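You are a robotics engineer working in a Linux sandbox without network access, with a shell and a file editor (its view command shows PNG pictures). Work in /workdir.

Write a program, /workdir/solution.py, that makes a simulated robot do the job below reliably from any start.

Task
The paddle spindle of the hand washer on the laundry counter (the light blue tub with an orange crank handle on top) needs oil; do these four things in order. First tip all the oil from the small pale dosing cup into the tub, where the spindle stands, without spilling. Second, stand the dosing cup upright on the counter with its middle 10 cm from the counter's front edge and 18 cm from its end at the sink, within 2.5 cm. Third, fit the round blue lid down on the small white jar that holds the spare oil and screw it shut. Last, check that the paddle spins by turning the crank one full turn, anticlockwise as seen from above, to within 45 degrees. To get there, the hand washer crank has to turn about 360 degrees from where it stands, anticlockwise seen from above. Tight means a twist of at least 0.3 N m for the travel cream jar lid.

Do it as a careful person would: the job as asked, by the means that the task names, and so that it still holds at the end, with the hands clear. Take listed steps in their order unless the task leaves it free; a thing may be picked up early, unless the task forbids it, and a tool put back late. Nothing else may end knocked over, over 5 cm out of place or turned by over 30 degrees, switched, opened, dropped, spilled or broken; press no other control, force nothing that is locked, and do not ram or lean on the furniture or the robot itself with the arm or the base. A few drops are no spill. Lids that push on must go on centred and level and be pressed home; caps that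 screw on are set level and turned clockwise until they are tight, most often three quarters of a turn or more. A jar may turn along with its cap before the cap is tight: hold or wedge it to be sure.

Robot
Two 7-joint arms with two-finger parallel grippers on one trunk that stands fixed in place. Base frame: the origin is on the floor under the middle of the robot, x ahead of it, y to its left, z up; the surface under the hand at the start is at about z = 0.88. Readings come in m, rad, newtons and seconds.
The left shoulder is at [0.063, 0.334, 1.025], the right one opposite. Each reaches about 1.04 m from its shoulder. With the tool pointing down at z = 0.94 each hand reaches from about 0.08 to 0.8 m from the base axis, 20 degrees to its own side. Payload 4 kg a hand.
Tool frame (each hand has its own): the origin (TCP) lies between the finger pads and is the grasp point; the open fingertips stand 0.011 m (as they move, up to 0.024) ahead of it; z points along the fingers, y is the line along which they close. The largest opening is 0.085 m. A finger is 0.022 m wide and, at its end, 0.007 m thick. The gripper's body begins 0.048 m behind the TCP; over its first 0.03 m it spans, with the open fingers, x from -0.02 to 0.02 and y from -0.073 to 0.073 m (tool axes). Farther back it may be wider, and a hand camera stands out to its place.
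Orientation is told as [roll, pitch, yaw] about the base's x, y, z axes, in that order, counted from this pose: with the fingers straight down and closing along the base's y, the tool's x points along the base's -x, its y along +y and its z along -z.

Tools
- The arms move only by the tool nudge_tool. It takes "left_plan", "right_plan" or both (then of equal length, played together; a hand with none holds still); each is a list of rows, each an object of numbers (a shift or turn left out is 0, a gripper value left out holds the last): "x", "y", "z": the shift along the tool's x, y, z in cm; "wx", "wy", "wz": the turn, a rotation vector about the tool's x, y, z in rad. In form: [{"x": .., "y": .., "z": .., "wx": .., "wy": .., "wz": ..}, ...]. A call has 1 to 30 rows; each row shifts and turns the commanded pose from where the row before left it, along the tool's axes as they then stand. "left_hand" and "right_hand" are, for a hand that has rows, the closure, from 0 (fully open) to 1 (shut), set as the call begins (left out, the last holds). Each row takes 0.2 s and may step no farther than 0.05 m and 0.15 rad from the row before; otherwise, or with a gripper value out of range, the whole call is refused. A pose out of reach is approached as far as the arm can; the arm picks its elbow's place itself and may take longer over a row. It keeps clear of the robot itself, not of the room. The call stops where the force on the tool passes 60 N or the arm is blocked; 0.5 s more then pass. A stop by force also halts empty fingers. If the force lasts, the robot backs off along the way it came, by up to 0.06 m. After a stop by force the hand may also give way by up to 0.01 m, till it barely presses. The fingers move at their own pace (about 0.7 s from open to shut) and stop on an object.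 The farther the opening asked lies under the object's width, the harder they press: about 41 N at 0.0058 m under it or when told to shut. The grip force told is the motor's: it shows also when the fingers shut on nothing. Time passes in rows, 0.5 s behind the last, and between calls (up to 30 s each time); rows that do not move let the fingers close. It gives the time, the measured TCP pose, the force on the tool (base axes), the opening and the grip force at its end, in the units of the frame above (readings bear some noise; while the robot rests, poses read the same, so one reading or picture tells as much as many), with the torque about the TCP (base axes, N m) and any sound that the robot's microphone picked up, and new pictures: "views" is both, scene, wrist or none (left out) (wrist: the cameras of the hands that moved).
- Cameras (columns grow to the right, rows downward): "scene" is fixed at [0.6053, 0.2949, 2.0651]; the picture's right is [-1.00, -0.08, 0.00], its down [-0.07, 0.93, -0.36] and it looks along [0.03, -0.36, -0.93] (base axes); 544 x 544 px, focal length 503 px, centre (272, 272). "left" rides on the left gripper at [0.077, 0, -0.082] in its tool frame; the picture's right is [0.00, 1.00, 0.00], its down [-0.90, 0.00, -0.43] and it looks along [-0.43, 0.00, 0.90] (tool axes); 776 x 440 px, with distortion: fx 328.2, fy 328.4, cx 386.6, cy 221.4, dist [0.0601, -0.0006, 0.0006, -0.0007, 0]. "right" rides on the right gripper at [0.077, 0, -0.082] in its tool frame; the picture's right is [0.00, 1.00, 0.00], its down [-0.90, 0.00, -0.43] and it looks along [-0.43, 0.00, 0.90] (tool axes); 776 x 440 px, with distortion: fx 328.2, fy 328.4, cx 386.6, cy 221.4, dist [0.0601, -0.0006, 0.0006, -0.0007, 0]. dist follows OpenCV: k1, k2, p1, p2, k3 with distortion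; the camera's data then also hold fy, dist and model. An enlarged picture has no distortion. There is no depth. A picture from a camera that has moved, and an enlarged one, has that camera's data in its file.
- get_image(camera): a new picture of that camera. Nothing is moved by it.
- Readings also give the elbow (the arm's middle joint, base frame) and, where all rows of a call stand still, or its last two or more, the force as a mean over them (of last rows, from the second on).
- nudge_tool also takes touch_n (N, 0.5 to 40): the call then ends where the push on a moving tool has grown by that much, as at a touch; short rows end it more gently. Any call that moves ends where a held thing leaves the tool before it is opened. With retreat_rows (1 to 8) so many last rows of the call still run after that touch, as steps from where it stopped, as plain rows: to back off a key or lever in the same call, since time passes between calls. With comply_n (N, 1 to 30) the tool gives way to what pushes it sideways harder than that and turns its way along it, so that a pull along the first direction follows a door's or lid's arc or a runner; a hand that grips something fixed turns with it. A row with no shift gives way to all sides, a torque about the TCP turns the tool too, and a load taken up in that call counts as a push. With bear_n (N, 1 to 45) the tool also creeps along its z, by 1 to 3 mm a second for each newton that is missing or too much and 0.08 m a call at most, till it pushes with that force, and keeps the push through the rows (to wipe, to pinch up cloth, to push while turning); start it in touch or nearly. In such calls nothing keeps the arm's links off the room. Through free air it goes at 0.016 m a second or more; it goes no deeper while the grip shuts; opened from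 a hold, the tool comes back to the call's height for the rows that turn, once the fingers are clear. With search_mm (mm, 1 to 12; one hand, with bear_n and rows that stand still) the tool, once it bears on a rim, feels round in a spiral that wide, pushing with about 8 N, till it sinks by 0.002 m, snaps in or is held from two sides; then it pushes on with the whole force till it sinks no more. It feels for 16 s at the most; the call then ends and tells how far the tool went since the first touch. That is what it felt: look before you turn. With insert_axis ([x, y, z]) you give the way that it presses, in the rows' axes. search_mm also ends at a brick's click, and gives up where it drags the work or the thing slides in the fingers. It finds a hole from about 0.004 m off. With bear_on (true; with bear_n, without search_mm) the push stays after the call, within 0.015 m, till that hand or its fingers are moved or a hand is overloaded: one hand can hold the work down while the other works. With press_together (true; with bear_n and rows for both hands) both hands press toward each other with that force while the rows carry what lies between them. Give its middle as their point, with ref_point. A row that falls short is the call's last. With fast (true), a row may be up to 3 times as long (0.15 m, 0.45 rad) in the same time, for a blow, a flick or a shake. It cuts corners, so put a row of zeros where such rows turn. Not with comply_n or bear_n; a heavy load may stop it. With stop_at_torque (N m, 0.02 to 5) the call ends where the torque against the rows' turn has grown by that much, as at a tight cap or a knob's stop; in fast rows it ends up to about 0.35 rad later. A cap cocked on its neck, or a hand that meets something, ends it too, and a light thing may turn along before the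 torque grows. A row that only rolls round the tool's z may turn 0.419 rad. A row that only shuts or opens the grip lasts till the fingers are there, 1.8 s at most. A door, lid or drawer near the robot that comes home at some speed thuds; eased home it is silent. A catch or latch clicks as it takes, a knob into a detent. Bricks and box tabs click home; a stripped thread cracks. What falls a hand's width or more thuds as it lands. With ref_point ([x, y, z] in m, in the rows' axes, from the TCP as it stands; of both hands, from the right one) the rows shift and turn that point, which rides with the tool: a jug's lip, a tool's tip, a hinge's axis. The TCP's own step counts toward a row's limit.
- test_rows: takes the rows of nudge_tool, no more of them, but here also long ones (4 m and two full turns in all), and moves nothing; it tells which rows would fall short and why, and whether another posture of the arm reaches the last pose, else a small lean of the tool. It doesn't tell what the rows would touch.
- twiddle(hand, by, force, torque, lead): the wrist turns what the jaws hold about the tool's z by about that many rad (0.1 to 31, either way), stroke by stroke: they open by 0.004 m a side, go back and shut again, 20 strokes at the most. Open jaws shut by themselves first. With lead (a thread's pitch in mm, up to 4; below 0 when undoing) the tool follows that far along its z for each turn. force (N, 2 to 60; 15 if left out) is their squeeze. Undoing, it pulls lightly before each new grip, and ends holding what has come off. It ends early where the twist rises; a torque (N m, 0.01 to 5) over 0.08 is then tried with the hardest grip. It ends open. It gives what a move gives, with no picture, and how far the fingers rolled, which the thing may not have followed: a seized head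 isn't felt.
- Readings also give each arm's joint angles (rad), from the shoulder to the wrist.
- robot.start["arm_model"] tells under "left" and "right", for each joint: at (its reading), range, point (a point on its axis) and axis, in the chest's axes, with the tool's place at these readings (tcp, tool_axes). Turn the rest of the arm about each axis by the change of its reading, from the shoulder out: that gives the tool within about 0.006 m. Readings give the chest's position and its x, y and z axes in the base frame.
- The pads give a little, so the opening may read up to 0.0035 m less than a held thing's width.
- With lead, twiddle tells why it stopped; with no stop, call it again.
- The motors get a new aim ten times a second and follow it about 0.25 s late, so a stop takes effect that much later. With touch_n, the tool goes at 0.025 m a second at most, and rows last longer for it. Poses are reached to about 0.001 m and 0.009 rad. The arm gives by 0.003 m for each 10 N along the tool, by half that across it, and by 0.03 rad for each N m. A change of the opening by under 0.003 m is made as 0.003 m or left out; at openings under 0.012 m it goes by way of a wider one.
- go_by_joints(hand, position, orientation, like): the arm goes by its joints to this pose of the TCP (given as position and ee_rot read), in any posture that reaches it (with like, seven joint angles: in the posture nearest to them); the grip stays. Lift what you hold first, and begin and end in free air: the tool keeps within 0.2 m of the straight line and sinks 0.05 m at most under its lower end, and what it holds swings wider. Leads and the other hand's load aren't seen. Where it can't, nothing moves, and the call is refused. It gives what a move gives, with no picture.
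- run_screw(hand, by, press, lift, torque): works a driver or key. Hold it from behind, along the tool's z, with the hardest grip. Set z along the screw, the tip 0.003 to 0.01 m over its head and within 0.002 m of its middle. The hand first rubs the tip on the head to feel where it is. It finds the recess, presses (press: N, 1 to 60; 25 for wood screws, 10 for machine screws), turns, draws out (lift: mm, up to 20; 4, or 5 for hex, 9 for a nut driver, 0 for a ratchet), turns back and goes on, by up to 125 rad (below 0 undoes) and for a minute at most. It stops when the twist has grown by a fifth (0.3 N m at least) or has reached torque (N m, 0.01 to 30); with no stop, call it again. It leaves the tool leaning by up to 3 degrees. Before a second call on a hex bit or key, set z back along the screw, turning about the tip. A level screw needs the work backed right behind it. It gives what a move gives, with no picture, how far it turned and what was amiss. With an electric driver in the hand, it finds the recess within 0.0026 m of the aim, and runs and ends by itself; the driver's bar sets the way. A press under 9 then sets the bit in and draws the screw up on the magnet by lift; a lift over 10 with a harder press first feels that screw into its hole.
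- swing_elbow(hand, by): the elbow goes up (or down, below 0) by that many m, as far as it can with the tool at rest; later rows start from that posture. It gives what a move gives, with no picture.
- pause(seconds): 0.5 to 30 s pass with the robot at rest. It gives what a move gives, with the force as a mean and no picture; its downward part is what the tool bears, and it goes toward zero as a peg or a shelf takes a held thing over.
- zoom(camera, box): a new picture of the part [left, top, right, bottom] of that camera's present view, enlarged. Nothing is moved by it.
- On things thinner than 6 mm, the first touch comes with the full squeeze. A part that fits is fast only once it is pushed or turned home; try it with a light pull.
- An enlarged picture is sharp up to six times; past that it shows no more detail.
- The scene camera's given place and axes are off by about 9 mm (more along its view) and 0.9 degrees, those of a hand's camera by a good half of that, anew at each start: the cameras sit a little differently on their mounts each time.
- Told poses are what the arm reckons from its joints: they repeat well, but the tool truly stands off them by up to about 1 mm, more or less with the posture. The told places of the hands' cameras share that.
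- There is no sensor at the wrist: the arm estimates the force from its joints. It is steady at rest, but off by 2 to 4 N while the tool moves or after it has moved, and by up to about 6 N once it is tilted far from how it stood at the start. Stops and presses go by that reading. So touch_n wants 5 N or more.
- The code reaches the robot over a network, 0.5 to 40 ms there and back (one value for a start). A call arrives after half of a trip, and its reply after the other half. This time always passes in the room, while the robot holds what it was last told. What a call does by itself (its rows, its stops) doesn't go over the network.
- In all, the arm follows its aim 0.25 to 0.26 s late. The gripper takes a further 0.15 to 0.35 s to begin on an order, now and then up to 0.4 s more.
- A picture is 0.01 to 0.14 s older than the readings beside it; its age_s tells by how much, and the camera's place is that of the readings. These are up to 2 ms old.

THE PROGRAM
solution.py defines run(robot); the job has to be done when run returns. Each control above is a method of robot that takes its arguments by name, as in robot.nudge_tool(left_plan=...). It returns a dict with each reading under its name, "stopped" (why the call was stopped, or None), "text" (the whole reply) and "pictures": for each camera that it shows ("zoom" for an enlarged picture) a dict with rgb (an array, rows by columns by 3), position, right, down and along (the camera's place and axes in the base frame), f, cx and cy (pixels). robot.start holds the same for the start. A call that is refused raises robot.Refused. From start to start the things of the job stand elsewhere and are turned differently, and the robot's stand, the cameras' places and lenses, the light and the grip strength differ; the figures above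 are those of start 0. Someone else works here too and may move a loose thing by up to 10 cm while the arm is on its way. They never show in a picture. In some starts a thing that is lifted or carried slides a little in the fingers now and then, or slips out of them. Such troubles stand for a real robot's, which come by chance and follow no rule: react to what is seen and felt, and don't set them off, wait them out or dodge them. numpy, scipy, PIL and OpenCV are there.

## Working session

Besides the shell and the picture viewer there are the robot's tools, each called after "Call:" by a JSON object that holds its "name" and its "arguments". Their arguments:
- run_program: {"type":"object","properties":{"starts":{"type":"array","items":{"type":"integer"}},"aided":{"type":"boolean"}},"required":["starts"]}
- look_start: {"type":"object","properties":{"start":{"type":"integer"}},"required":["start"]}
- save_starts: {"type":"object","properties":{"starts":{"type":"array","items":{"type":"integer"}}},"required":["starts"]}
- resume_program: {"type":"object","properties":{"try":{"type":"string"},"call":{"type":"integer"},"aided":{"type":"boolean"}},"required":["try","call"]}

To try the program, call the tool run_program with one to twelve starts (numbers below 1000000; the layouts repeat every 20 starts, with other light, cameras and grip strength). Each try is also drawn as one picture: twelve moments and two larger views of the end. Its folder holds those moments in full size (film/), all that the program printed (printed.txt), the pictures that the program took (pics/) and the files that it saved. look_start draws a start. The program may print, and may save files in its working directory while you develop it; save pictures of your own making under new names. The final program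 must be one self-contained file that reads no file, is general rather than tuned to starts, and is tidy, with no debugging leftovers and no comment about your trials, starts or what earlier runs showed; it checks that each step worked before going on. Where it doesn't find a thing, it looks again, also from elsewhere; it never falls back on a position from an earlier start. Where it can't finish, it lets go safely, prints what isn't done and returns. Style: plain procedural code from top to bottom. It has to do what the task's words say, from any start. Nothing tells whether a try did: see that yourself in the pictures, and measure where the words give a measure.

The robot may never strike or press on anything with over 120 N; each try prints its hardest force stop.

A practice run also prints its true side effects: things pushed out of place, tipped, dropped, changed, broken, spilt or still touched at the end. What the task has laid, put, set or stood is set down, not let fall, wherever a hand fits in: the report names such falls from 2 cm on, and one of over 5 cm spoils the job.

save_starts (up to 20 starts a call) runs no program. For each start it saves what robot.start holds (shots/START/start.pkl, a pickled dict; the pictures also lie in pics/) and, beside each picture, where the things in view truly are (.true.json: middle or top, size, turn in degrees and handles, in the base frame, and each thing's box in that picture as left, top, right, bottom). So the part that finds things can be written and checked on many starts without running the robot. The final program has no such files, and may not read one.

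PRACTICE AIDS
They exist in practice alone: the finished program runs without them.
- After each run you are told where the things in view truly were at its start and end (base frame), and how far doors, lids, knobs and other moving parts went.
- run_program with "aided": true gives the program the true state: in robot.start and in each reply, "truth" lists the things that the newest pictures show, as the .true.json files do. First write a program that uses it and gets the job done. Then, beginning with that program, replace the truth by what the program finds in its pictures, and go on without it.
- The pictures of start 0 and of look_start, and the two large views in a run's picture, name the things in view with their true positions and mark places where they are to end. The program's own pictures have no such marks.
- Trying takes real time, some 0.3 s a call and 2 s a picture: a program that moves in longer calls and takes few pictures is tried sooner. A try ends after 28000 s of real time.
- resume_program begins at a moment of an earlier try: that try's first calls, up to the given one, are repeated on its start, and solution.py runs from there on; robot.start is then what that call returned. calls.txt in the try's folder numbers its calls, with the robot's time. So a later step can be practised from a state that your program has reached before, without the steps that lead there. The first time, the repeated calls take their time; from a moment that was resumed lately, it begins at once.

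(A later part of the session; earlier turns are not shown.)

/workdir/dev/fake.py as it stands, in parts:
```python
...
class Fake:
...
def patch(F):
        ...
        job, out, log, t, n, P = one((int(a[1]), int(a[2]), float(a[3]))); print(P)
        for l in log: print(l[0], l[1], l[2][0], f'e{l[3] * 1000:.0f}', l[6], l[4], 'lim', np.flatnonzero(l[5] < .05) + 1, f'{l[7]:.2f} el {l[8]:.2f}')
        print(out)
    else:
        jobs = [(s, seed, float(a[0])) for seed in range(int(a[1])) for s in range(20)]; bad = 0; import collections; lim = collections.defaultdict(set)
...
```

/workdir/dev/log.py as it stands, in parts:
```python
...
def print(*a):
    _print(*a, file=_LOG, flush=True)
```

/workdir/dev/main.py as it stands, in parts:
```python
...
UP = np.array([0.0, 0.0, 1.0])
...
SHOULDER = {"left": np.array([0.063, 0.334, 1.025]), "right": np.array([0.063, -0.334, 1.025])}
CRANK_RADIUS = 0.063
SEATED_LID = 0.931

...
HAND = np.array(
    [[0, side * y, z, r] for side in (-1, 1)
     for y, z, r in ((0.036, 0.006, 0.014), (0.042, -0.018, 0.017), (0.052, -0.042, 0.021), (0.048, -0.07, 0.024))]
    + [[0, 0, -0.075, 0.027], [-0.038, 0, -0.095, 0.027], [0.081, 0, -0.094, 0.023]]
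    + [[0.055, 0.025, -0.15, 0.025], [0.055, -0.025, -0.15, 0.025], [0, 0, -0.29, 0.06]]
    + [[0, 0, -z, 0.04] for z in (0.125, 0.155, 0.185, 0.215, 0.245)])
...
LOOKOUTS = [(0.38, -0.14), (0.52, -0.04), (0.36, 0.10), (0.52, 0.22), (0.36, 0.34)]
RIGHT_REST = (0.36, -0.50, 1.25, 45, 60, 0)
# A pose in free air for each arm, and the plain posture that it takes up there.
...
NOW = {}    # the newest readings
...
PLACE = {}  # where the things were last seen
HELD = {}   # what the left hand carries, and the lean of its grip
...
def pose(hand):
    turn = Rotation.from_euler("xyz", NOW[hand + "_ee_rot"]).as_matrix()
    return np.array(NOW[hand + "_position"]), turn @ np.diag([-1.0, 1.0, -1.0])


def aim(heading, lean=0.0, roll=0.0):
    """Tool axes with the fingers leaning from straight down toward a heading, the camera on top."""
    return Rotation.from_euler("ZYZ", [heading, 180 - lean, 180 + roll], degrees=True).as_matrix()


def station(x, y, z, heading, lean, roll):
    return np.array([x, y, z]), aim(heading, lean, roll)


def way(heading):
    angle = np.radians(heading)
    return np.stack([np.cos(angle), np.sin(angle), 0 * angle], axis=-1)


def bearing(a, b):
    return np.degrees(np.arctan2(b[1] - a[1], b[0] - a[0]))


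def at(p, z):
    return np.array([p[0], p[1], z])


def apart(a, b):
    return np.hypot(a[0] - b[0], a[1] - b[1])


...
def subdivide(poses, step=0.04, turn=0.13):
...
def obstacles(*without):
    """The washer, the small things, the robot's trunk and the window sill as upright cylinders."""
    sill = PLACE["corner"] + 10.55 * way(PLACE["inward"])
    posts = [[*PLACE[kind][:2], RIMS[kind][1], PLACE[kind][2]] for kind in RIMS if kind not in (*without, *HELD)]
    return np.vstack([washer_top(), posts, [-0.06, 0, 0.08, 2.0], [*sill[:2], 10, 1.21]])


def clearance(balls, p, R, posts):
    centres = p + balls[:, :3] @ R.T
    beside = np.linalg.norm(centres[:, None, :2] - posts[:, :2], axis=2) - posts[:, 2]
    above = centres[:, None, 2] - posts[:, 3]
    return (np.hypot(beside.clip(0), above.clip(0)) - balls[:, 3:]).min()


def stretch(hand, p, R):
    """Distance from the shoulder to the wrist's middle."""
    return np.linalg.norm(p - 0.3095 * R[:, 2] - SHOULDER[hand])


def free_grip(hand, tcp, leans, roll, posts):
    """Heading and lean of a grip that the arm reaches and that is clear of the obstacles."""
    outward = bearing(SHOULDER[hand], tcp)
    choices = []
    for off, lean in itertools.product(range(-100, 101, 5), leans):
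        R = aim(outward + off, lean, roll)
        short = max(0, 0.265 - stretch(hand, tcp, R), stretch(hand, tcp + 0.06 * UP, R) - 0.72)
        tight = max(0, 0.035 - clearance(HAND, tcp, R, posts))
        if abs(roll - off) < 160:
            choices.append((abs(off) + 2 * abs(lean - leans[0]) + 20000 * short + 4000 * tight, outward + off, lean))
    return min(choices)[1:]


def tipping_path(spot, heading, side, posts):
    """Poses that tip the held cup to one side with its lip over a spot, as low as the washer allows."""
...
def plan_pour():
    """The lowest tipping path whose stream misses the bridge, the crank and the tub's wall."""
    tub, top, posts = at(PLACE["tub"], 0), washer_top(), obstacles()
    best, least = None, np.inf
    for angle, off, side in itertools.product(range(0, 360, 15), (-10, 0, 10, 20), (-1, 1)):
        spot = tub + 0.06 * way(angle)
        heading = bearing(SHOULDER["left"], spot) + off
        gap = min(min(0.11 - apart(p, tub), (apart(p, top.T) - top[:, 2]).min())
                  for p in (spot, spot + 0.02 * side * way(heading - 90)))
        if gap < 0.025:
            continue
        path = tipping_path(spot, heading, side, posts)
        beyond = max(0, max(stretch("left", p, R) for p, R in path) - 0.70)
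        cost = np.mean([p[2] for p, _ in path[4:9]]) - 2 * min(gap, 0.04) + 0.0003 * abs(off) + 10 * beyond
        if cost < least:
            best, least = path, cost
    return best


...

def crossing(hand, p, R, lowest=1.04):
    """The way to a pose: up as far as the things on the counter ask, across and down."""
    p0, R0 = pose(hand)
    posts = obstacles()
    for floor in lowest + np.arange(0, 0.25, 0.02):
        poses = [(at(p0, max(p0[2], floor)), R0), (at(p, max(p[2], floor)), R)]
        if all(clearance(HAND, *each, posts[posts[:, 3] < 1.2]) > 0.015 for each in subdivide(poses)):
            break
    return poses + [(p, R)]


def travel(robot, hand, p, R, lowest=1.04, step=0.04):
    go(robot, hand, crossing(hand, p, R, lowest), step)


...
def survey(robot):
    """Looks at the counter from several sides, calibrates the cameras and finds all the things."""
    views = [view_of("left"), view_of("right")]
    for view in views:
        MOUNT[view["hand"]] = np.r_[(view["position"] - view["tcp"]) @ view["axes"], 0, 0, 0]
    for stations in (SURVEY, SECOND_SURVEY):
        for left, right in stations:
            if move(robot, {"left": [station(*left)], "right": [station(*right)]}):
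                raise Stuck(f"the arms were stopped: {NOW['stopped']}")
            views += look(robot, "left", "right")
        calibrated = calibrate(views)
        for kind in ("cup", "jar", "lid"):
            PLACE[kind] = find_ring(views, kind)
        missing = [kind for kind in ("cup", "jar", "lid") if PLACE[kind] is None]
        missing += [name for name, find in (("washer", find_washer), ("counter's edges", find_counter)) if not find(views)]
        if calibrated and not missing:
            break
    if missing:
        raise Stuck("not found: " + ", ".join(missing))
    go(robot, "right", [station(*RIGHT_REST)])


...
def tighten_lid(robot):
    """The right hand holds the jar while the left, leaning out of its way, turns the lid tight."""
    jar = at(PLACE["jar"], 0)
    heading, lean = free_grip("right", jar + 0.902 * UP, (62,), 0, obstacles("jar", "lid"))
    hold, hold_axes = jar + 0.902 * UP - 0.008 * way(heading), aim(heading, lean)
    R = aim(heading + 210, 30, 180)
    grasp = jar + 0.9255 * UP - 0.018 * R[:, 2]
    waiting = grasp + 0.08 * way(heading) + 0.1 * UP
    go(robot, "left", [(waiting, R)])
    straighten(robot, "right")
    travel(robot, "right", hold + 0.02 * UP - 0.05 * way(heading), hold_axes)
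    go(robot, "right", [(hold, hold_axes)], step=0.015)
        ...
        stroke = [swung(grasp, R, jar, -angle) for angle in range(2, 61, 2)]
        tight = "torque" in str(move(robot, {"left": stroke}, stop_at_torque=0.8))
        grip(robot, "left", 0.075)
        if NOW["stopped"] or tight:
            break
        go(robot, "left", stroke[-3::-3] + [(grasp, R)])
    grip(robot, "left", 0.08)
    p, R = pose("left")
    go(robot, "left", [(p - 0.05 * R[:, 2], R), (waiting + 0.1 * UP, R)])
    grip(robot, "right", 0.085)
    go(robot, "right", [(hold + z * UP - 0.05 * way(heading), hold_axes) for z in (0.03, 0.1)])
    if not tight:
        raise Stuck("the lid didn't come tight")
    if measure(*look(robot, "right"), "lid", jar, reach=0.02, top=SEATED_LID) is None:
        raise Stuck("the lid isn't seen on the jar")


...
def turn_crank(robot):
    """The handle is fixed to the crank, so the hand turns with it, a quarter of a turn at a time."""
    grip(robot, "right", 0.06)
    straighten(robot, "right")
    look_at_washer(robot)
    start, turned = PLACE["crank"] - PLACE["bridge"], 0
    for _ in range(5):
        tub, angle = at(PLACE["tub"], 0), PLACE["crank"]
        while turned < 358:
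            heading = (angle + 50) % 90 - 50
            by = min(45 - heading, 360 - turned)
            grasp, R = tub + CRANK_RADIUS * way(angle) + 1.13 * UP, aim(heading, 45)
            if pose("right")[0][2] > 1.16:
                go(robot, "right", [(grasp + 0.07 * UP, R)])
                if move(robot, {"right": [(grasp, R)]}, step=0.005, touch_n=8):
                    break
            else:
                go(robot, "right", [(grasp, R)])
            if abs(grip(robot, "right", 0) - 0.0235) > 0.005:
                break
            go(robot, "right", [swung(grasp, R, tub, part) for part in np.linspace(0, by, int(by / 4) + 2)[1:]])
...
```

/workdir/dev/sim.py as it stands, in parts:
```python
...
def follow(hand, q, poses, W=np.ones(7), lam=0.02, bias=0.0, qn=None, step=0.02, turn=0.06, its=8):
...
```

```bash
cd /workdir/dev; python - <<'E'
s=open('main.py').read()
s=s.replace('''        short = max(0, 0.265 - stretch(hand, tcp, R), stretch(hand, tcp + 0.06 * UP, R) - 0.72)
''','''        cramped = max(0, 0.33 - apart(wrist(tcp, R), SHOULDER[hand]))
        short = max(0, stretch(hand, tcp + 0.06 * UP, R) - 0.72, cramped - 0.06)
''').replace("+ 20000 * short +","+ 1500 * cramped + 20000 * short +")
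s=s.replace('''def stretch(hand, p, R):
    """Distance from the shoulder to the wrist's middle."""
    return np.linalg.norm(p - 0.3095 * R[:, 2] - SHOULDER[hand])
''','''def wrist(p, R):
    return p - 0.3095 * R[:, 2]


def stretch(hand, p, R):
    return np.linalg.norm(wrist(p, R) - SHOULDER[hand])
''')
s=s.replace("[(p - 0.05 * R[:, 2], R), (waiting + 0.1 * UP, R)]","[(p - 0.05 * R[:, 2], R), (waiting, R), station(*REST[\"left\"])]")
s=s.replace('RIGHT_REST = (0.36, -0.50, 1.25, 45, 60, 0)','REST = {"left": (0.52, 0.42, 1.18, 10, 10, 0), "right": (0.45, -0.50, 1.25, 40, 50, 0)}').replace('station(*RIGHT_REST)','station(*REST["right"])')
open('main.py','w').write(s)
E
export OMP_NUM_THREADS=1 OPENBLAS_NUM_THREADS=1; python fake.py 0 1 v 2>&1 | tail -30; python fake.py one 11 0 0 | grep -v ' r e' | sed -n 11,30p
```

```text
(0, 0) t237 resets 4 OK ['pick_up:565l q[4]']  
(1, 0) t238 resets 4 OK []  
(2, 0) t238 resets 4 OK []  
(3, 0) t238 resets 4 OK []  
(4, 0) t237 resets 4 OK []  
(5, 0) t235 resets 4 OK []  
(6, 0) t236 resets 4 OK ['straighten:252l q[]', 'tighten_lid:697l q[6 7]', 'tighten_lid:701l q[6 7]', 'tighten_lid:704l q[1 6 7]'] jump ['straighten:252l', 'tighten_lid:704l', 'LOW', 'tighten_lid:694l', 'tighten_lid:697l', 'tighten_lid:698l', 'tighten_lid:701l', 'tighten_lid:702l', 'tighten_lid:704l']
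(7, 0) t235 resets 4 OK []  
(8, 0) t236 resets 4 OK []  
(9, 0) t235 resets 4 OK []  
(10, 0) t237 resets 4 OK []  
(11, 0) t75 resets 1 the left arm doesn't reach [ 0.61 -0.23  1.14] ['pour_oil:611l q[5 7]'] jump ['LOW', 'pour_oil:611l', 'set_down:588l']
(12, 0) t232 resets 4 the right arm doesn't reach [ 0.78 -0.13  1.13] ['let_go:768r q[4]', 'turn_crank:742r q[4]']  
(13, 0) t237 resets 4 OK []  
(14, 0) t236 resets 4 OK []  
(15, 0) t237 resets 4 OK []  
(16, 0) t237 resets 4 OK [] jump ['LOW', 'pour_oil:611l', 'pour_oil:613l']
(17, 0) t236 resets 4 OK []  
(18, 0) t239 resets 4 OK [] jump ['straighten:252l']
(19, 0) t237 resets 4 OK []  
{'let_go:766r q4': 1, 'let_go:768l q6': 1, 'let_go:768r q4': 1, 'pick_up:565l q4': 1, 'pick_up:565l q6': 1, 'pick_up:571l q7': 1, 'pick_up:572l q7': 1, 'pick_up:573l q7': 1, 'pick_up:575l q7': 1, 'pour_oil:611l q5': 1, 'pour_oil:611l q7': 1, 'set_down:588l q5': 1, 'set_down:588l q6': 1, 'set_down:588l q7': 1, 'set_down:589l q7': 1, 'set_down:591l q7': 1, 'set_down:593l q7': 1, 'straighten:252l q5': 1, 'straighten:252l q7': 1, 'survey:542l q6': 20, 'survey:542r q6': 20, 'survey:544r q6': 20, 'tighten_lid:685l q7': 1, 'tighten_lid:691l q4': 1, 'tighten_lid:691l q7': 1, 'tighten_lid:694l q4': 1, 'tighten_lid:697l q1': 1, 'tighten_lid:697l q6': 1, 'tighten_lid:697l q7': 1, 'tighten_lid:698l q1': 1, 'tighten_lid:698l q6': 1, 'tighten_lid:698l q7': 1, 'tighten_lid:701l q1': 1, 'tighten_lid:701l q4': 1, 'tighten_lid:701l q6': 1, 'tighten_lid:701l q7': 1, 'tighten_lid:702l q1': 1, 'tighten_lid:702l q6': 1, 'tighten_lid:702l q7': 1, 'tighten_lid:704l q1': 1, 'tighten_lid:704l q3': 1, 'tighten_lid:704l q6': 1, 'tighten_lid:704l q7': 1, 'turn_crank:742r q4': 1}
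failed 2 of 20
survey 544 l e0 [0.38 0.34 1.2 ] [ 0.63 -0.28  0.44  1.63  0.18  1.42 -0.18] lim [] 0.00 el 1.43
straighten 252 l e0 [0.58 0.1  1.24] [ 0.65  0.34  0.43  0.93 -0.21  1.47  0.14] lim [] 0.07 el 1.42
straighten 256 l e0 [0.58 0.1  1.24] [ 0.4   0.34 -0.01  0.91 -0.01  1.45  0.03] lim [] 0.00 el 1.40
pick_up 562 l e0 [0.58 0.1  1.24] [ 0.4   0.34 -0.01  0.91 -0.01  1.45  0.03] lim [] 0.00 el 1.42
pick_up 565 l e0 [0.33 0.13 1.  ] [ 1.17  0.36 -0.28  2.11  0.95  1.39 -2.55] lim [] 0.11 el 1.42
pick_up 566 l e0 [0.33 0.13 1.  ] [ 1.17  0.36 -0.28  2.11  0.95  1.39 -2.55] lim [] 0.00 el 1.42
pick_up 569 l e0 [0.35 0.14 0.97] [ 1.14  0.42 -0.25  2.18  1.03  1.29 -2.64] lim [] 0.03 el 1.41
pick_up 570 l e0 [0.35 0.14 0.97] [ 1.14  0.42 -0.25  2.18  1.03  1.29 -2.64] lim [] 0.00 el 1.41
pick_up 571 l e0 [0.35 0.14 0.91] [ 1.16  0.57 -0.22  2.23  1.11  1.21 -2.82] lim [] 0.02 el 1.38
pick_up 572 l e0 [0.35 0.14 0.91] [ 1.16  0.57 -0.22  2.23  1.11  1.21 -2.82] lim [] 0.00 el 1.38
pick_up 573 l e0 [0.35 0.14 0.91] [ 1.16  0.57 -0.22  2.23  1.11  1.21 -2.82] lim [] 0.00 el 1.38
pick_up 575 l e0 [0.35 0.14 0.93] [ 1.15  0.52 -0.23  2.21  1.08  1.24 -2.76] lim [] 0.02 el 1.39
pour_oil 603 l e0 [ 0.6  -0.25  1.2 ] [ 0.79  0.66 -0.46  0.9   0.99  0.94 -0.92] lim [] 0.06 el 1.36
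pour_oil 604 l e0 [ 0.6  -0.25  1.2 ] [ 0.79  0.66 -0.46  0.9   0.99  0.94 -0.92] lim [] 0.00 el 1.36
pour_oil 610 l e0 [ 0.6  -0.25  1.11] [ 0.81  0.68 -0.36  1.16  1.13  0.73 -1.2 ] lim [] 0.06 el 1.35
pour_oil 611 l e0 [ 0.61 -0.26  1.13] [ 0.45  1.03 -1.29  1.37  2.32  1.23 -3.05] lim [7] 0.41 el 1.25
pour_oil 611 l e122 [ 0.66 -0.16  1.21] [ 0.4   1.66 -2.44  1.6   3.05  1.52 -3.05] lim [5 7] 0.11 el 0.99
pour_oil 611 l e122 [ 0.66 -0.16  1.21] [ 0.4   1.66 -2.44  1.6   3.05  1.52 -3.05] lim [5 7] 0.00 el 0.99
pour_oil 611 l e122 [ 0.66 -0.16  1.21] [ 0.4   1.66 -2.44  1.6   3.05  1.52 -3.05] lim [5 7] 0.00 el 0.99
set_down 588 l e0 [0.35 0.14 0.93] [ 0.56  0.92 -1.21  2.19  1.24  1.91 -3.05] lim [5 6 7] 0.09 el 1.00
```

```bash
cd /workdir/dev; cat > /tmp/p.py <<'E'
import sys; sys.path.insert(0,'/workdir/dev')
import numpy as np, main as M, fake, sim
from scipy.optimize import least_squares
np.set_printoptions(precision=2, suppress=True, linewidth=200)
F = fake.Fake(11); fake.patch(F); M.NOW.update(F.start)
M.PLACE.update(F.P, crank=F.crank, bridge=F.bridge, corner=F.corner, inward=0.); M.HELD['cup'] = 55
def ik(p, R, q3):
    def f(q):
        a, B = sim.fk('left', q)[:2]; return np.r_[a - p, .3 * M.Rotation.from_matrix(B @ R.T).as_rotvec(), .1 * (q[2] - q3)]
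    return least_squares(f, [.7, .6, q3, 1., 0, .8, 0]).x
for spot in ([.58, -.15, 0], [.62, -.25, 0], [.72, -.2, 0]):
  for side in (-1, 1):
    for off in (-30, -20, -10, 0, 10, 20, 30):
        spot = np.array(spot); h = M.bearing(M.SHOULDER['left'], spot) + off
        path = M.tipping_path(spot, h, side, M.obstacles()); out = []
        for q3 in (-.45, 0, .45):
            q0 = ik(*path[0], q3); q, e, qs = sim.follow('left', q0, path[1:])
            out.append(f"q3 {q[2]:5.2f} q5 {q[4]:5.2f} q6 {q[5]:5.2f} q7 {q[6]:5.2f} e{e*1000:3.0f}")
        print(spot[:2], f'{side:2} {off:3} s{max(M.stretch("left", *x) for x in path):.2f} |', ' | '.join(out))
E
python /tmp/p.py
```

```text
[ 0.58 -0.15] -1 -30 s0.55 | q3 -0.96 q5 -2.01 q6  0.54 q7  0.50 e  0 | q3 -0.32 q5 -2.05 q6  0.92 q7  0.22 e  0 | q3  0.12 q5 -2.12 q6  1.13 q7  0.08 e  0
[ 0.58 -0.15] -1 -20 s0.53 | q3 -1.95 q5 -0.61 q6 -0.71 q7 -0.17 e  0 | q3 -0.44 q5 -2.42 q6  0.82 q7  0.52 e  0 | q3  0.07 q5 -2.40 q6  1.00 q7  0.27 e  0
[ 0.58 -0.15] -1 -10 s0.52 | q3 -1.48 q5 -0.20 q6 -0.80 q7 -1.08 e  0 | q3 -1.81 q5 -0.36 q6 -0.93 q7 -0.56 e  0 | q3  0.09 q5 -2.74 q6  0.93 q7  0.46 e  0
[ 0.58 -0.15] -1   0 s0.52 | q3  0.18 q5  0.05 q6 -0.89 q7 -2.51 e  0 | q3 -0.68 q5 -0.13 q6 -0.92 q7 -1.92 e  0 | q3 -1.30 q5 -0.26 q6 -1.04 q7 -1.28 e  0
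[ 0.58 -0.15] -1  10 s0.53 | q3 -2.44 q5  3.05 q6  1.59 q7 -3.05 e 53 | q3  0.79 q5 -0.18 q6 -0.78 q7 -2.72 e  0 | q3  0.12 q5 -0.36 q6 -0.89 q7 -2.23 e  0
[ 0.58 -0.15] -1  20 s0.55 | q3 -2.46 q5  3.05 q6  1.74 q7 -3.05 e121 | q3 -2.46 q5  3.05 q6  1.74 q7 -3.05 e121 | q3  1.05 q5 -0.49 q6 -0.58 q7 -2.69 e  0
[ 0.58 -0.15] -1  30 s0.58 | q3 -2.45 q5  3.05 q6  1.88 q7 -3.05 e186 | q3  1.47 q5 -0.48 q6 -0.18 q7 -3.05 e  0 | q3  1.47 q5 -0.48 q6 -0.18 q7 -3.05 e  0
[ 0.58 -0.15]  1 -30 s0.62 | q3 -1.46 q5  0.56 q6 -0.15 q7  3.05 e  0 | q3 -1.46 q5  0.56 q6 -0.15 q7  3.05 e  0 | q3 -1.46 q5  0.56 q6 -0.15 q7  3.05 e  2
[ 0.58 -0.15]  1 -20 s0.60 | q3 -1.11 q5  0.51 q6 -0.48 q7  2.70 e  0 | q3 -1.28 q5  0.28 q6 -0.42 q7  3.05 e  0 | q3  2.47 q5 -3.05 q6  1.78 q7  3.05 e 83
[ 0.58 -0.15]  1 -10 s0.57 | q3 -0.33 q5  0.38 q6 -0.77 q7  2.29 e  0 | q3 -0.96 q5  0.14 q6 -0.67 q7  2.86 e  0 | q3  2.46 q5 -3.05 q6  1.64 q7  3.05 e 15
[ 0.58 -0.15]  1   0 s0.54 | q3  1.07 q5  0.27 q6 -0.99 q7  1.58 e  0 | q3  0.41 q5  0.12 q6 -0.91 q7  2.11 e  0 | q3 -0.38 q5 -0.05 q6 -0.89 q7  2.62 e  0
[ 0.58 -0.15]  1  10 s0.53 | q3 -0.28 q5  2.75 q6  0.96 q7 -0.37 e  0 | q3  1.74 q5  0.39 q6 -0.90 q7  0.72 e  1 | q3  1.45 q5  0.21 q6 -0.80 q7  1.21 e  0
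[ 0.58 -0.15]  1  20 s0.53 | q3 -0.05 q5  2.43 q6  0.99 q7 -0.29 e  0 | q3  0.43 q5  2.46 q6  0.83 q7 -0.53 e  0 | q3  1.96 q5  0.67 q6 -0.72 q7  0.21 e  0
[ 0.58 -0.15]  1  30 s0.55 | q3 -0.10 q5  2.14 q6  1.11 q7 -0.09 e  0 | q3  0.32 q5  2.09 q6  0.92 q7 -0.23 e  0 | q3  0.95 q5  2.08 q6  0.57 q7 -0.51 e  0
[ 0.62 -0.25] -1 -30 s0.66 | q3 -0.73 q5 -1.40 q6  0.50 q7 -0.44 e  0 | q3 -0.25 q5 -1.68 q6  0.72 q7 -0.43 e  0 | q3  0.17 q5 -1.87 q6  0.90 q7 -0.48 e  0
[ 0.62 -0.25] -1 -20 s0.63 | q3 -1.52 q5 -0.98 q6 -0.22 q7 -0.32 e  0 | q3 -0.52 q5 -2.01 q6  0.43 q7  0.01 e  0 | q3  0.07 q5 -2.08 q6  0.67 q7 -0.23 e  0
[ 0.62 -0.25] -1 -10 s0.62 | q3 -1.29 q5 -0.37 q6 -0.44 q7 -1.14 e  0 | q3 -1.58 q5 -0.57 q6 -0.57 q7 -0.66 e  0 | q3  0.00 q5 -2.56 q6  0.54 q7  0.25 e  0
[ 0.62 -0.25] -1   0 s0.62 | q3 -0.19 q5 -0.05 q6 -0.66 q7 -2.23 e  0 | q3 -0.82 q5 -0.23 q6 -0.72 q7 -1.65 e  0 | q3 -1.20 q5 -0.31 q6 -0.80 q7 -1.23 e  0
[ 0.62 -0.25] -1  10 s0.63 | q3  0.99 q5 -0.03 q6 -0.53 q7 -3.05 e  0 | q3  0.41 q5 -0.33 q6 -0.61 q7 -2.38 e  0 | q3 -0.12 q5 -0.46 q6 -0.72 q7 -1.97 e  0
[ 0.62 -0.25] -1  20 s0.65 | q3  1.23 q5 -0.28 q6 -0.29 q7 -3.05 e  8 | q3  1.23 q5 -0.28 q6 -0.29 q7 -3.05 e  0 | q3  0.92 q5 -0.68 q6 -0.40 q7 -2.44 e  0
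[ 0.62 -0.25] -1  30 s0.68 | q3  1.51 q5 -0.56 q6  0.05 q7 -3.05 e  1 | q3  1.51 q5 -0.56 q6  0.05 q7 -3.05 e  0 | q3  1.51 q5 -0.56 q6  0.05 q7 -3.05 e  0
[ 0.62 -0.25]  1 -30 s0.70 | q3 -1.54 q5  0.52 q6  0.19 q7  3.05 e  0 | q3 -1.54 q5  0.52 q6  0.19 q7  3.05 e  0 | q3 -1.54 q5  0.52 q6  0.19 q7  3.05 e  0
[ 0.62 -0.25]  1 -20 s0.67 | q3 -1.14 q5  0.66 q6 -0.15 q7  2.54 e  0 | q3 -1.24 q5  0.23 q6 -0.12 q7  3.05 e  0 | q3 -1.24 q5  0.23 q6 -0.12 q7  3.05 e  0
[ 0.62 -0.25]  1 -10 s0.65 | q3 -0.10 q5  0.58 q6 -0.52 q7  1.93 e  0 | q3 -0.55 q5  0.38 q6 -0.41 q7  2.37 e  0 | q3 -0.98 q5 -0.02 q6 -0.37 q7  3.05 e  0
[ 0.62 -0.25]  1   0 s0.64 | q3  1.03 q5  0.47 q6 -0.65 q7  1.36 e  0 | q3  0.65 q5  0.33 q6 -0.56 q7  1.73 e  0 | q3  0.14 q5  0.11 q6 -0.51 q7  2.22 e  0
[ 0.62 -0.25]  1  10 s0.64 | q3 -0.02 q5  2.69 q6  0.65 q7 -0.38 e  0 | q3  1.56 q5  0.45 q6 -0.62 q7  0.80 e  0 | q3  1.27 q5  0.25 q6 -0.53 q7  1.26 e  0
[ 0.62 -0.25]  1  20 s0.66 | q3 -0.00 q5  2.30 q6  0.75 q7 -0.08 e  0 | q3  0.59 q5  2.33 q6  0.51 q7 -0.43 e  0 | q3  1.67 q5  0.70 q6 -0.37 q7  0.41 e  0
[ 0.62 -0.25]  1  30 s0.67 | q3 -0.09 q5  2.03 q6  0.93 q7  0.18 e  0 | q3  0.36 q5  1.88 q6  0.72 q7  0.07 e  0 | q3  1.02 q5  1.62 q6  0.34 q7 -0.06 e  0
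[ 0.72 -0.2 ] -1 -30 s0.71 | q3 -0.79 q5 -1.21 q6  0.46 q7 -0.55 e  0 | q3 -0.31 q5 -1.59 q6  0.67 q7 -0.48 e  0 | q3  0.13 q5 -1.84 q6  0.86 q7 -0.52 e  0
[ 0.72 -0.2 ] -1 -20 s0.69 | q3 -1.31 q5 -0.95 q6 -0.07 q7 -0.45 e  0 | q3 -0.49 q5 -1.90 q6  0.40 q7 -0.10 e  0 | q3  0.09 q5 -2.04 q6  0.64 q7 -0.31 e  0
[ 0.72 -0.2 ] -1 -10 s0.68 | q3 -1.13 q5 -0.41 q6 -0.30 q7 -1.20 e  0 | q3 -1.40 q5 -0.65 q6 -0.40 q7 -0.72 e  0 | q3  0.12 q5 -2.41 q6  0.47 q7  0.00 e  0
[ 0.72 -0.2 ] -1   0 s0.67 | q3 -0.21 q5 -0.13 q6 -0.38 q7 -2.15 e  0 | q3 -0.65 q5 -0.40 q6 -0.44 q7 -1.61 e  0 | q3 -0.96 q5 -0.52 q6 -0.53 q7 -1.26 e  0
[ 0.72 -0.2 ] -1  10 s0.69 | q3  0.90 q5  0.08 q6 -0.28 q7 -3.05 e  0 | q3  0.53 q5 -0.38 q6 -0.32 q7 -2.37 e  0 | q3  0.13 q5 -0.62 q6 -0.41 q7 -1.90 e  0
[ 0.72 -0.2 ] -1  20 s0.71 | q3  1.20 q5 -0.19 q6 -0.04 q7 -3.05 e  0 | q3  1.20 q5 -0.19 q6 -0.04 q7 -3.05 e  0 | q3  1.18 q5 -0.58 q6 -0.04 q7 -2.63 e  0
[ 0.72 -0.2 ] -1  30 s0.73 | q3  1.55 q5 -0.50 q6  0.30 q7 -3.05 e  0 | q3  1.55 q5 -0.50 q6  0.30 q7 -3.05 e  0 | q3  1.55 q5 -0.50 q6  0.30 q7 -3.05 e  0
[ 0.72 -0.2 ]  1 -30 s0.73 | q3 -1.60 q5  0.60 q6  0.33 q7  3.05 e  0 | q3 -1.60 q5  0.60 q6  0.33 q7  3.05 e  0 | q3 -1.60 q5  0.60 q6  0.33 q7  3.05 e  0
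[ 0.72 -0.2 ]  1 -20 s0.71 | q3 -1.22 q5  0.58 q6  0.00 q7  2.72 e  0 | q3 -1.22 q5  0.24 q6  0.00 q7  3.05 e  0 | q3 -1.22 q5  0.24 q6  0.00 q7  3.05 e  0
[ 0.72 -0.2 ]  1 -10 s0.69 | q3 -0.27 q5  0.69 q6 -0.33 q7  1.90 e  0 | q3 -0.63 q5  0.39 q6 -0.24 q7  2.42 e  0 | q3 -0.89 q5 -0.06 q6 -0.22 q7  3.05 e  0
[ 0.72 -0.2 ]  1   0 s0.68 | q3  0.89 q5  0.54 q6 -0.51 q7  1.34 e  0 | q3  0.56 q5  0.40 q6 -0.43 q7  1.68 e  0 | q3  0.11 q5  0.13 q6 -0.38 q7  2.20 e  0
[ 0.72 -0.2 ]  1  10 s0.67 | q3 -0.15 q5  2.47 q6  0.48 q7 -0.05 e  0 | q3  1.40 q5  0.64 q6 -0.42 q7  0.79 e  0 | q3  1.11 q5  0.38 q6 -0.32 q7  1.28 e  0
[ 0.72 -0.2 ]  1  20 s0.69 | q3 -0.09 q5  2.06 q6  0.62 q7  0.29 e  0 | q3  0.47 q5  1.95 q6  0.39 q7  0.07 e  0 | q3  1.33 q5  0.96 q6 -0.09 q7  0.49 e  0
[ 0.72 -0.2 ]  1  30 s0.70 | q3 -0.14 q5  1.85 q6  0.85 q7  0.51 e  0 | q3  0.29 q5  1.63 q6  0.67 q7  0.47 e  0 | q3  0.77 q5  1.26 q6  0.44 q7  0.52 e  0
```

```bash
cd /workdir/dev; python - <<'E'
s=open('main.py').read()
s=s.replace('def free_grip(hand, tcp, leans, roll, posts):','def free_grip(hand, tcp, leans, roll, posts, room=0.33):').replace("cramped = max(0, 0.33 - apart","cramped = max(0, room - apart")
s=s.replace('''(62,), 0, obstacles("jar", "lid"))''','''(62,), 0, obstacles("jar", "lid"), room=0.28)''')
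s=s.replace("for angle, off, side in itertools.product(range(0, 360, 15), (-10, 0, 10, 20), (-1, 1)):","for angle, off, side in itertools.product(range(0, 360, 15), (30, 20), (-1, 1)):")
s=s.replace('''bearing(SHOULDER["left"], spot) + off''','''bearing(SHOULDER["left"], spot) + side * off''').replace("+ 0.0003 * abs(off) +","- 0.001 * off +")
s=s.replace('''            heading = (angle + 50) % 90 - 50
            by = min(45 - heading, 360 - turned)
            grasp, R = tub + CRANK_RADIUS * way(angle) + 1.13 * UP, aim(heading, 45)
''','''            off = (angle - outward + 50) % 90 - 50
            by = min(45 - off, 360 - turned)
            grasp, R = tub + CRANK_RADIUS * way(angle) + 1.13 * UP, aim(outward + off, 45)
''').replace('''        tub, angle = at(PLACE["tub"], 0), PLACE["crank"]
''','''        tub, angle, outward = at(PLACE["tub"], 0), PLACE["crank"], bearing(SHOULDER["right"], PLACE["tub"])
''')
open('main.py','w').write(s)
s=open('fake.py').read()
s=s.replace("            for l in log:\n                for j in","            for l in log:\n                if l[0] in ('survey', 'let_go'): continue\n                for j in")
open('fake.py','w').write(s)
E
export OMP_NUM_THREADS=1 OPENBLAS_NUM_THREADS=1; python fake.py 0 2 2>&1 | tail -30;  python fake.py 0.1 5 2>&1 | tail -50
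```

```text
(0, 0) t237 resets 4 OK ['pick_up:565l q[4]'] jump ['LOW', 'pour_oil:611l', 'pour_oil:613l']
(3, 0) t237 resets 4 OK ['straighten:252l q[]'] jump ['straighten:252l']
(6, 0) t69 resets 1 the left arm doesn't reach [ 0.65 -0.26  1.16] ['pour_oil:611l q[7]', 'set_down:588l q[7]']  
(14, 0) t143 resets 3 the right arm doesn't reach [0.29 0.13 0.92] ['tighten_lid:687r q[1 4]'] jump ['tighten_lid:687r', 'LOW', 'pour_oil:611l', 'pour_oil:613l']
(0, 1) t237 resets 4 OK ['pick_up:565l q[4]'] jump ['LOW', 'pour_oil:611l', 'pour_oil:613l']
(6, 1) t69 resets 1 the left arm doesn't reach [ 0.65 -0.26  1.16] ['pour_oil:611l q[7]', 'set_down:588l q[7]']  
(14, 1) t143 resets 3 the right arm doesn't reach [0.29 0.13 0.92] ['tighten_lid:687r q[1 4]'] jump ['tighten_lid:687r', 'LOW', 'let_go:766r', 'pour_oil:611l', 'pour_oil:613l', 'tighten_lid:687r']
{'pick_up:565l q4': 2, 'pick_up:565l q6': 2, 'pick_up:571l q7': 2, 'pick_up:572l q7': 2, 'pick_up:573l q7': 2, 'pick_up:575l q7': 2, 'pour_oil:611l q7': 2, 'set_down:588l q7': 2, 'set_down:589l q7': 2, 'set_down:591l q7': 2, 'tighten_lid:687r q1': 2, 'tighten_lid:687r q4': 2, 'tighten_lid:691l q4': 2, 'tighten_lid:694l q4': 2, 'tighten_lid:701l q4': 2}
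failed 4 of 40
(4, 0) t93 resets 2 the left arm doesn't reach [ 0.67 -0.01  0.99] ['let_go:768l q[4 6]', 'pick_up:565l q[4]'] jump ['let_go:768l', 'LOW', 'let_go:766l', 'pick_up:565l']
(6, 0) t93 resets 2 the left arm doesn't reach [0.73 0.03 0.99] ['let_go:768l q[4 6]', 'pick_up:565l q[4]'] jump ['let_go:768l', 'LOW', 'let_go:766l', 'let_go:768l', 'pick_up:565l', 'pour_oil:611l', 'pour_oil:613l']
(7, 0) t92 resets 2 the left arm doesn't reach [0.68 0.02 0.99] ['let_go:768l q[4 6]', 'pick_up:565l q[4]'] jump ['let_go:768l', 'LOW', 'let_go:766l', 'pick_up:565l', 'pour_oil:611l', 'pour_oil:613l']
(9, 0) t92 resets 2 the left arm doesn't reach [ 0.64 -0.05  0.99] ['let_go:768l q[4 6]', 'pick_up:565l q[4]'] jump ['let_go:768l', 'LOW', 'let_go:766l', 'pick_up:565l', 'pour_oil:611l', 'pour_oil:613l']
(12, 0) t92 resets 2 the left arm doesn't reach [0.73 0.07 0.99] ['let_go:768l q[4 6]', 'pick_up:565l q[4]'] jump ['let_go:768l', 'LOW', 'let_go:766l', 'pick_up:565l', 'pour_oil:611l']
(14, 0) t93 resets 2 the left arm doesn't reach [ 0.66 -0.04  0.99] ['let_go:768l q[4 6]', 'pick_up:565l q[4]'] jump ['let_go:768l', 'straighten:252l', 'LOW', 'let_go:766l', 'pick_up:565l']
(15, 0) t238 resets 4 OK ['straighten:252l q[5 7]'] jump ['LOW', 'pour_oil:611l', 'pour_oil:613l']
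(19, 0) t145 resets 3 the right arm doesn't reach [0.26 0.16 0.92] ['tighten_lid:687r q[1 4]'] jump ['tighten_lid:687r']
(0, 1) t92 resets 2 the left arm doesn't reach [ 0.59 -0.12  0.99] ['let_go:768l q[4 6]', 'pick_up:565l q[4]'] jump ['let_go:768l', 'LOW', 'let_go:766l', 'pick_up:565l', 'pour_oil:611l', 'pour_oil:613l']
(2, 1) t145 resets 3 the right arm doesn't reach [0.31 0.17 0.92] ['tighten_lid:687r q[1]'] jump ['tighten_lid:687r', 'LOW', 'pour_oil:611l', 'pour_oil:613l']
(4, 1) t93 resets 2 the left arm doesn't reach [ 0.64 -0.05  0.99] ['let_go:768l q[4 6]', 'pick_up:565l q[4]'] jump ['let_go:768l', 'LOW', 'let_go:766l', 'pick_up:565l', 'pour_oil:611l', 'pour_oil:613l']
(6, 1) t55 resets 1 the left arm doesn't reach [ 0.65 -0.21  1.2 ] ['pour_oil:603l q[7]'] jump ['LOW', 'let_go:766l', 'let_go:768l', 'pour_oil:603l', 'set_down:588l', 'set_down:589l', 'set_down:591l', 'set_down:593l']
(9, 1) t142 resets 3 the right arm doesn't reach [0.32 0.15 0.92] ['tighten_lid:687r q[1]'] jump ['straighten:252l', 'tighten_lid:687r', 'LOW', 'tighten_lid:687r']
(12, 1) t236 resets 4 OK ['pick_up:565l q[4]'] jump ['LOW', 'pick_up:565l', 'pick_up:566l', 'pour_oil:611l', 'pour_oil:613l']
(13, 1) t236 resets 4 OK ['straighten:252l q[5 7]']  
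(14, 1) t144 resets 3 the right arm doesn't reach [0.31 0.16 0.92] ['tighten_lid:687r q[1]'] jump ['straighten:252l', 'tighten_lid:687r']
(17, 1) t144 resets 3 the right arm doesn't reach [0.26 0.17 0.92] ['tighten_lid:687r q[1 4]'] jump ['tighten_lid:687r', 'LOW', 'pour_oil:611l', 'pour_oil:613l']
(3, 2) t237 resets 4 OK ['straighten:252l q[]'] jump ['straighten:252l']
(4, 2) t93 resets 2 the left arm doesn't reach [0.69 0.01 0.99] ['let_go:768l q[4 6]', 'pick_up:565l q[4]'] jump ['let_go:768l', 'LOW', 'let_go:766l', 'pick_up:565l', 'pour_oil:611l', 'pour_oil:613l']
(6, 2) t92 resets 2 the left arm doesn't reach [ 0.66 -0.01  0.99] ['let_go:768l q[4 6]', 'pick_up:565l q[4]'] jump ['let_go:768l', 'LOW', 'let_go:766l', 'pick_up:565l', 'pour_oil:611l', 'pour_oil:613l']
(7, 2) t234 resets 4 OK ['pick_up:565l q[4]'] jump ['LOW', 'pour_oil:611l', 'pour_oil:613l']
(8, 2) t236 resets 4 OK ['straighten:252l q[5 7]', 'tighten_lid:704l q[6]']  
(12, 2) t237 resets 4 OK ['pick_up:565l q[4]'] jump ['LOW', 'pour_oil:611l', 'pour_oil:613l']
(14, 2) t143 resets 3 the right arm doesn't reach [0.33 0.11 0.92] ['tighten_lid:687r q[1 4]'] jump ['let_go:768r', 'tighten_lid:687r', 'LOW', 'tighten_lid:687r']
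(5, 3) t236 resets 4 OK ['pick_up:565l q[4]'] jump ['LOW', 'pick_up:565l', 'pick_up:566l', 'pour_oil:611l', 'pour_oil:613l']
(6, 3) t95 resets 2 the left arm doesn't reach [0.73 0.01 0.99] ['let_go:768l q[4 6]', 'pick_up:565l q[4]'] jump ['let_go:768l', 'LOW', 'let_go:766l', 'let_go:768l', 'pick_up:565l', 'pour_oil:611l', 'pour_oil:613l']
(9, 3) t94 resets 2 the left arm doesn't reach [ 0.66 -0.01  0.99] ['let_go:768l q[4 6]', 'pick_up:565l q[4]'] jump ['let_go:768l', 'LOW', 'let_go:766l', 'pick_up:565l']
(12, 3) t93 resets 2 the left arm doesn't reach [0.71 0.05 0.99] ['let_go:768l q[4 6]', 'pick_up:565l q[4]'] jump ['let_go:768l', 'LOW', 'let_go:766l', 'pick_up:565l', 'pour_oil:611l', 'pour_oil:613l']
(19, 3) t145 resets 3 the right arm doesn't reach [0.26 0.16 0.92] ['tighten_lid:687r q[1 4]'] jump ['tighten_lid:687r']
(0, 4) t54 resets 1 the left arm doesn't reach [ 0.68 -0.31  1.2 ] ['pour_oil:603l q[4]']  
(4, 4) t93 resets 2 the left arm doesn't reach [0.69 0.06 0.99] ['let_go:768l q[4 6]', 'pick_up:565l q[4]'] jump ['let_go:768l', 'LOW', 'let_go:766l', 'pick_up:565l']
(6, 4) t93 resets 2 the left arm doesn't reach [0.72 0.02 0.99] ['let_go:768l q[4 6]', 'pick_up:565l q[4]'] jump ['let_go:768l', 'LOW', 'let_go:766l', 'let_go:768l', 'pick_up:565l', 'pour_oil:611l', 'pour_oil:613l']
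(19, 4) t144 resets 3 the right arm doesn't reach [0.25 0.18 0.92] ['tighten_lid:687r q[1]'] jump ['tighten_lid:687r', 'LOW', 'tighten_lid:687r']
{'pick_up:565l q4': 20, 'pick_up:565l q6': 20, 'pick_up:566l q4': 2, 'pick_up:566l q6': 2, 'pick_up:571l q7': 4, 'pick_up:572l q7': 4, 'pick_up:573l q7': 4, 'pick_up:575l q7': 3, 'pour_oil:603l q4': 1, 'pour_oil:603l q7': 1, 'pour_oil:611l q7': 1, 'pour_oil:613l q7': 1, 'set_down:588l q4': 1, 'set_down:588l q7': 1, 'set_down:589l q7': 1, 'set_down:591l q7': 1, 'straighten:252l q5': 3, 'straighten:252l q7': 3, 'tighten_lid:687r q1': 8, 'tighten_lid:687r q4': 8, 'tighten_lid:704l q6': 7}
failed 25 of 100
```

```bash
cd /workdir/dev; python - <<'E'
s=open('main.py').read()
old=s[s.index("def crossing("):s.index("def travel(")]
new='''def arc(hand, start, end):
    """Poses from one to another on which the wrist goes round the shoulder instead of cutting close by it."""
    turn = Rotation.from_matrix(start[1].T @ end[1]).as_rotvec()
    first, last = (at(wrist(*each) - SHOULDER[hand], 0) for each in (start, end))
    poses = []
    for share in np.linspace(0, 1, 7):
        R = start[1] @ Rotation.from_rotvec(share * turn).as_matrix()
        out = first + share * (last - first)
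        out *= np.interp(share, (0, 1), np.linalg.norm([first, last], axis=1)) / np.linalg.norm(out)
        poses.append((at(SHOULDER[hand] + out + HAND_LENGTH * R[:, 2], np.interp(share, (0, 1), (start[0][2], end[0][2]))), R))
    return poses


def crossing(hand, p, R, lowest=1.04):
    """The way to a pose: up as far as the things on the counter ask, across and down."""
    p0, R0 = pose(hand)
    posts = obstacles()
    posts = posts[posts[:, 3] < 1.2]
    needed = min(0.015, *(clearance(HAND, *each, posts) - 0.002 for each in ((at(p0, max(p0[2], lowest)), R0), (p, R))))
    for floor in lowest + np.arange(0, 0.25, 0.02):
        poses = arc(hand, (at(p0, max(p0[2], floor)), R0), (at(p, max(p[2], floor)), R))
        if all(clearance(HAND, *each, posts) > needed for each in subdivide(poses)):
            break
    return poses + [(p, R)]


'''
s=s.replace(old,new).replace("return p - 0.3095 * R[:, 2]","return p - HAND_LENGTH * R[:, 2]").replace("CRANK_RADIUS = 0.063\n","HAND_LENGTH = 0.3095  # from the wrist's middle to the TCP\nCRANK_RADIUS = 0.063\n")
open('main.py','w').write(s)
E
export OMP_NUM_THREADS=1 OPENBLAS_NUM_THREADS=1; python fake.py 0 1 2>&1 | tail -30; for s in 6 0; do python fake.py one $s 0 0 | grep -v ' r e' | grep -E '^(pick_up|pour)' | awk '!s[$5 $6 $7 $8 $9]++' | head -11; done
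```

```text
(0, 0) t243 resets 4 OK ['pick_up:581l q[4]'] jump ['LOW', 'pour_oil:627l', 'pour_oil:629l']
(6, 0) t71 resets 1 the left arm doesn't reach [ 0.65 -0.26  1.16] ['pour_oil:627l q[7]', 'set_down:604l q[7]']  
{'pick_up:581l q4': 1, 'pick_up:581l q6': 1, 'pick_up:587l q7': 1, 'pick_up:588l q7': 1, 'pick_up:589l q7': 1, 'pour_oil:627l q7': 1, 'set_down:604l q7': 1, 'set_down:605l q7': 1, 'set_down:607l q7': 1, 'set_down:609l q7': 1, 'straighten:268l q5': 1, 'straighten:268l q7': 1, 'straighten:268r q5': 1, 'straighten:268r q7': 1, 'tighten_lid:703r q4': 1, 'tighten_lid:703r q5': 1, 'tighten_lid:703r q7': 1, 'tighten_lid:704r q4': 1, 'tighten_lid:704r q5': 1, 'tighten_lid:704r q7': 1, 'tighten_lid:705r q5': 1, 'tighten_lid:705r q7': 1, 'tighten_lid:707l q4': 1, 'tighten_lid:710l q4': 1, 'tighten_lid:717l q4': 1, 'tighten_lid:720l q6': 1, 'tighten_lid:721r q5': 1, 'tighten_lid:721r q7': 1, 'tighten_lid:722r q4': 1, 'tighten_lid:722r q5': 1, 'tighten_lid:722r q7': 1, 'tighten_lid:725r q4': 1, 'tighten_lid:725r q5': 1, 'tighten_lid:725r q7': 1, 'turn_crank:743r q4': 1, 'turn_crank:743r q5': 1, 'turn_crank:743r q7': 1}
failed 1 of 20
pick_up 578 l e0 [0.58 0.1  1.24] [ 0.4   0.34 -0.01  0.91 -0.01  1.45  0.03] lim [] 0.00 el 1.42
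pick_up 581 l e0 [ 0.36 -0.13  1.  ] [-0.14  0.78 -1.4   2.17 -0.99 -0.43  1.64] lim [] 0.26 el 1.33
pick_up 585 l e0 [ 0.37 -0.15  0.96] [-0.04  0.91 -1.36  2.15 -0.87 -0.55  1.6 ] lim [] 0.04 el 1.29
pick_up 587 l e0 [ 0.37 -0.15  0.91] [ 0.    1.09 -1.32  2.2  -0.68 -0.7   1.55] lim [] 0.02 el 1.22
pick_up 591 l e0 [ 0.37 -0.15  0.93] [-0.01  1.03 -1.33  2.18 -0.75 -0.65  1.56] lim [] 0.02 el 1.25
pour_oil 619 l e0 [ 0.65 -0.24  1.2 ] [ 0.76  0.89 -0.84  0.55 -1.74 -1.23  2.2 ] lim [] 0.12 el 1.26
pour_oil 626 l e0 [ 0.65 -0.24  1.17] [ 0.73  0.89 -0.83  0.66 -1.72 -1.19  2.11] lim [] 0.06 el 1.29
pour_oil 627 l e0 [ 0.67 -0.24  1.19] [ 0.72  0.82 -0.64  1.04 -1.33 -0.97  3.  ] lim [] 0.04 el 1.30
pour_oil 627 l e11 [ 0.65 -0.25  1.15] [ 1.52  1.01  1.06  1.3  -1.56 -0.29  3.05] lim [7] 0.25 el 1.25
pick_up 578 l e0 [0.58 0.1  1.24] [ 0.4   0.34 -0.01  0.91 -0.01  1.45  0.03] lim [] 0.00 el 1.42
pick_up 581 l e0 [ 0.36 -0.18  1.  ] [ 1.    0.34 -0.02  2.12  0.03 -0.28 -0.01] lim [] 0.07 el 1.42
pick_up 585 l e0 [ 0.37 -0.2   0.96] [ 1.01  0.45 -0.02  2.1   0.02 -0.37 -0.01] lim [] 0.03 el 1.40
pick_up 587 l e0 [ 0.37 -0.2   0.91] [ 1.01  0.59 -0.01  2.14  0.02 -0.54 -0.  ] lim [] 0.02 el 1.38
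pick_up 591 l e0 [ 0.37 -0.2   0.93] [ 1.01  0.54 -0.01  2.13  0.02 -0.48 -0.  ] lim [] 0.02 el 1.39
pour_oil 619 l e0 [ 0.7  -0.25  1.2 ] [ 0.5   0.93 -0.61  0.38  0.17  0.98  0.39] lim [] 0.19 el 1.28
pour_oil 626 l e0 [ 0.7  -0.25  1.14] [ 0.43  0.91 -0.63  0.65  0.16  0.76  0.39] lim [] 0.11 el 1.29
pour_oil 627 l e0 [ 0.71 -0.27  1.17] [ 0.29  0.89 -0.74  1.   -0.37  0.2  -0.48] lim [] 0.04 el 1.29
pour_oil 627 l e0 [ 0.72 -0.24  1.16] [ 0.05  1.25 -1.42  1.17 -0.54 -0.14 -0.63] lim [] 0.04 el 1.16
pick_up 581 l e16 [ 0.63 -0.03  0.99] [ 0.59  1.1   0.4   0.19 -0.37  1.86 -2.2 ] lim [4 6] 0.16 el 1.21
pick_up 585 l e0 [0.63 0.01 0.92] [ 0.64  0.96  0.41  0.76 -0.33  1.47 -2.05] lim [] 0.17 el 1.25
```

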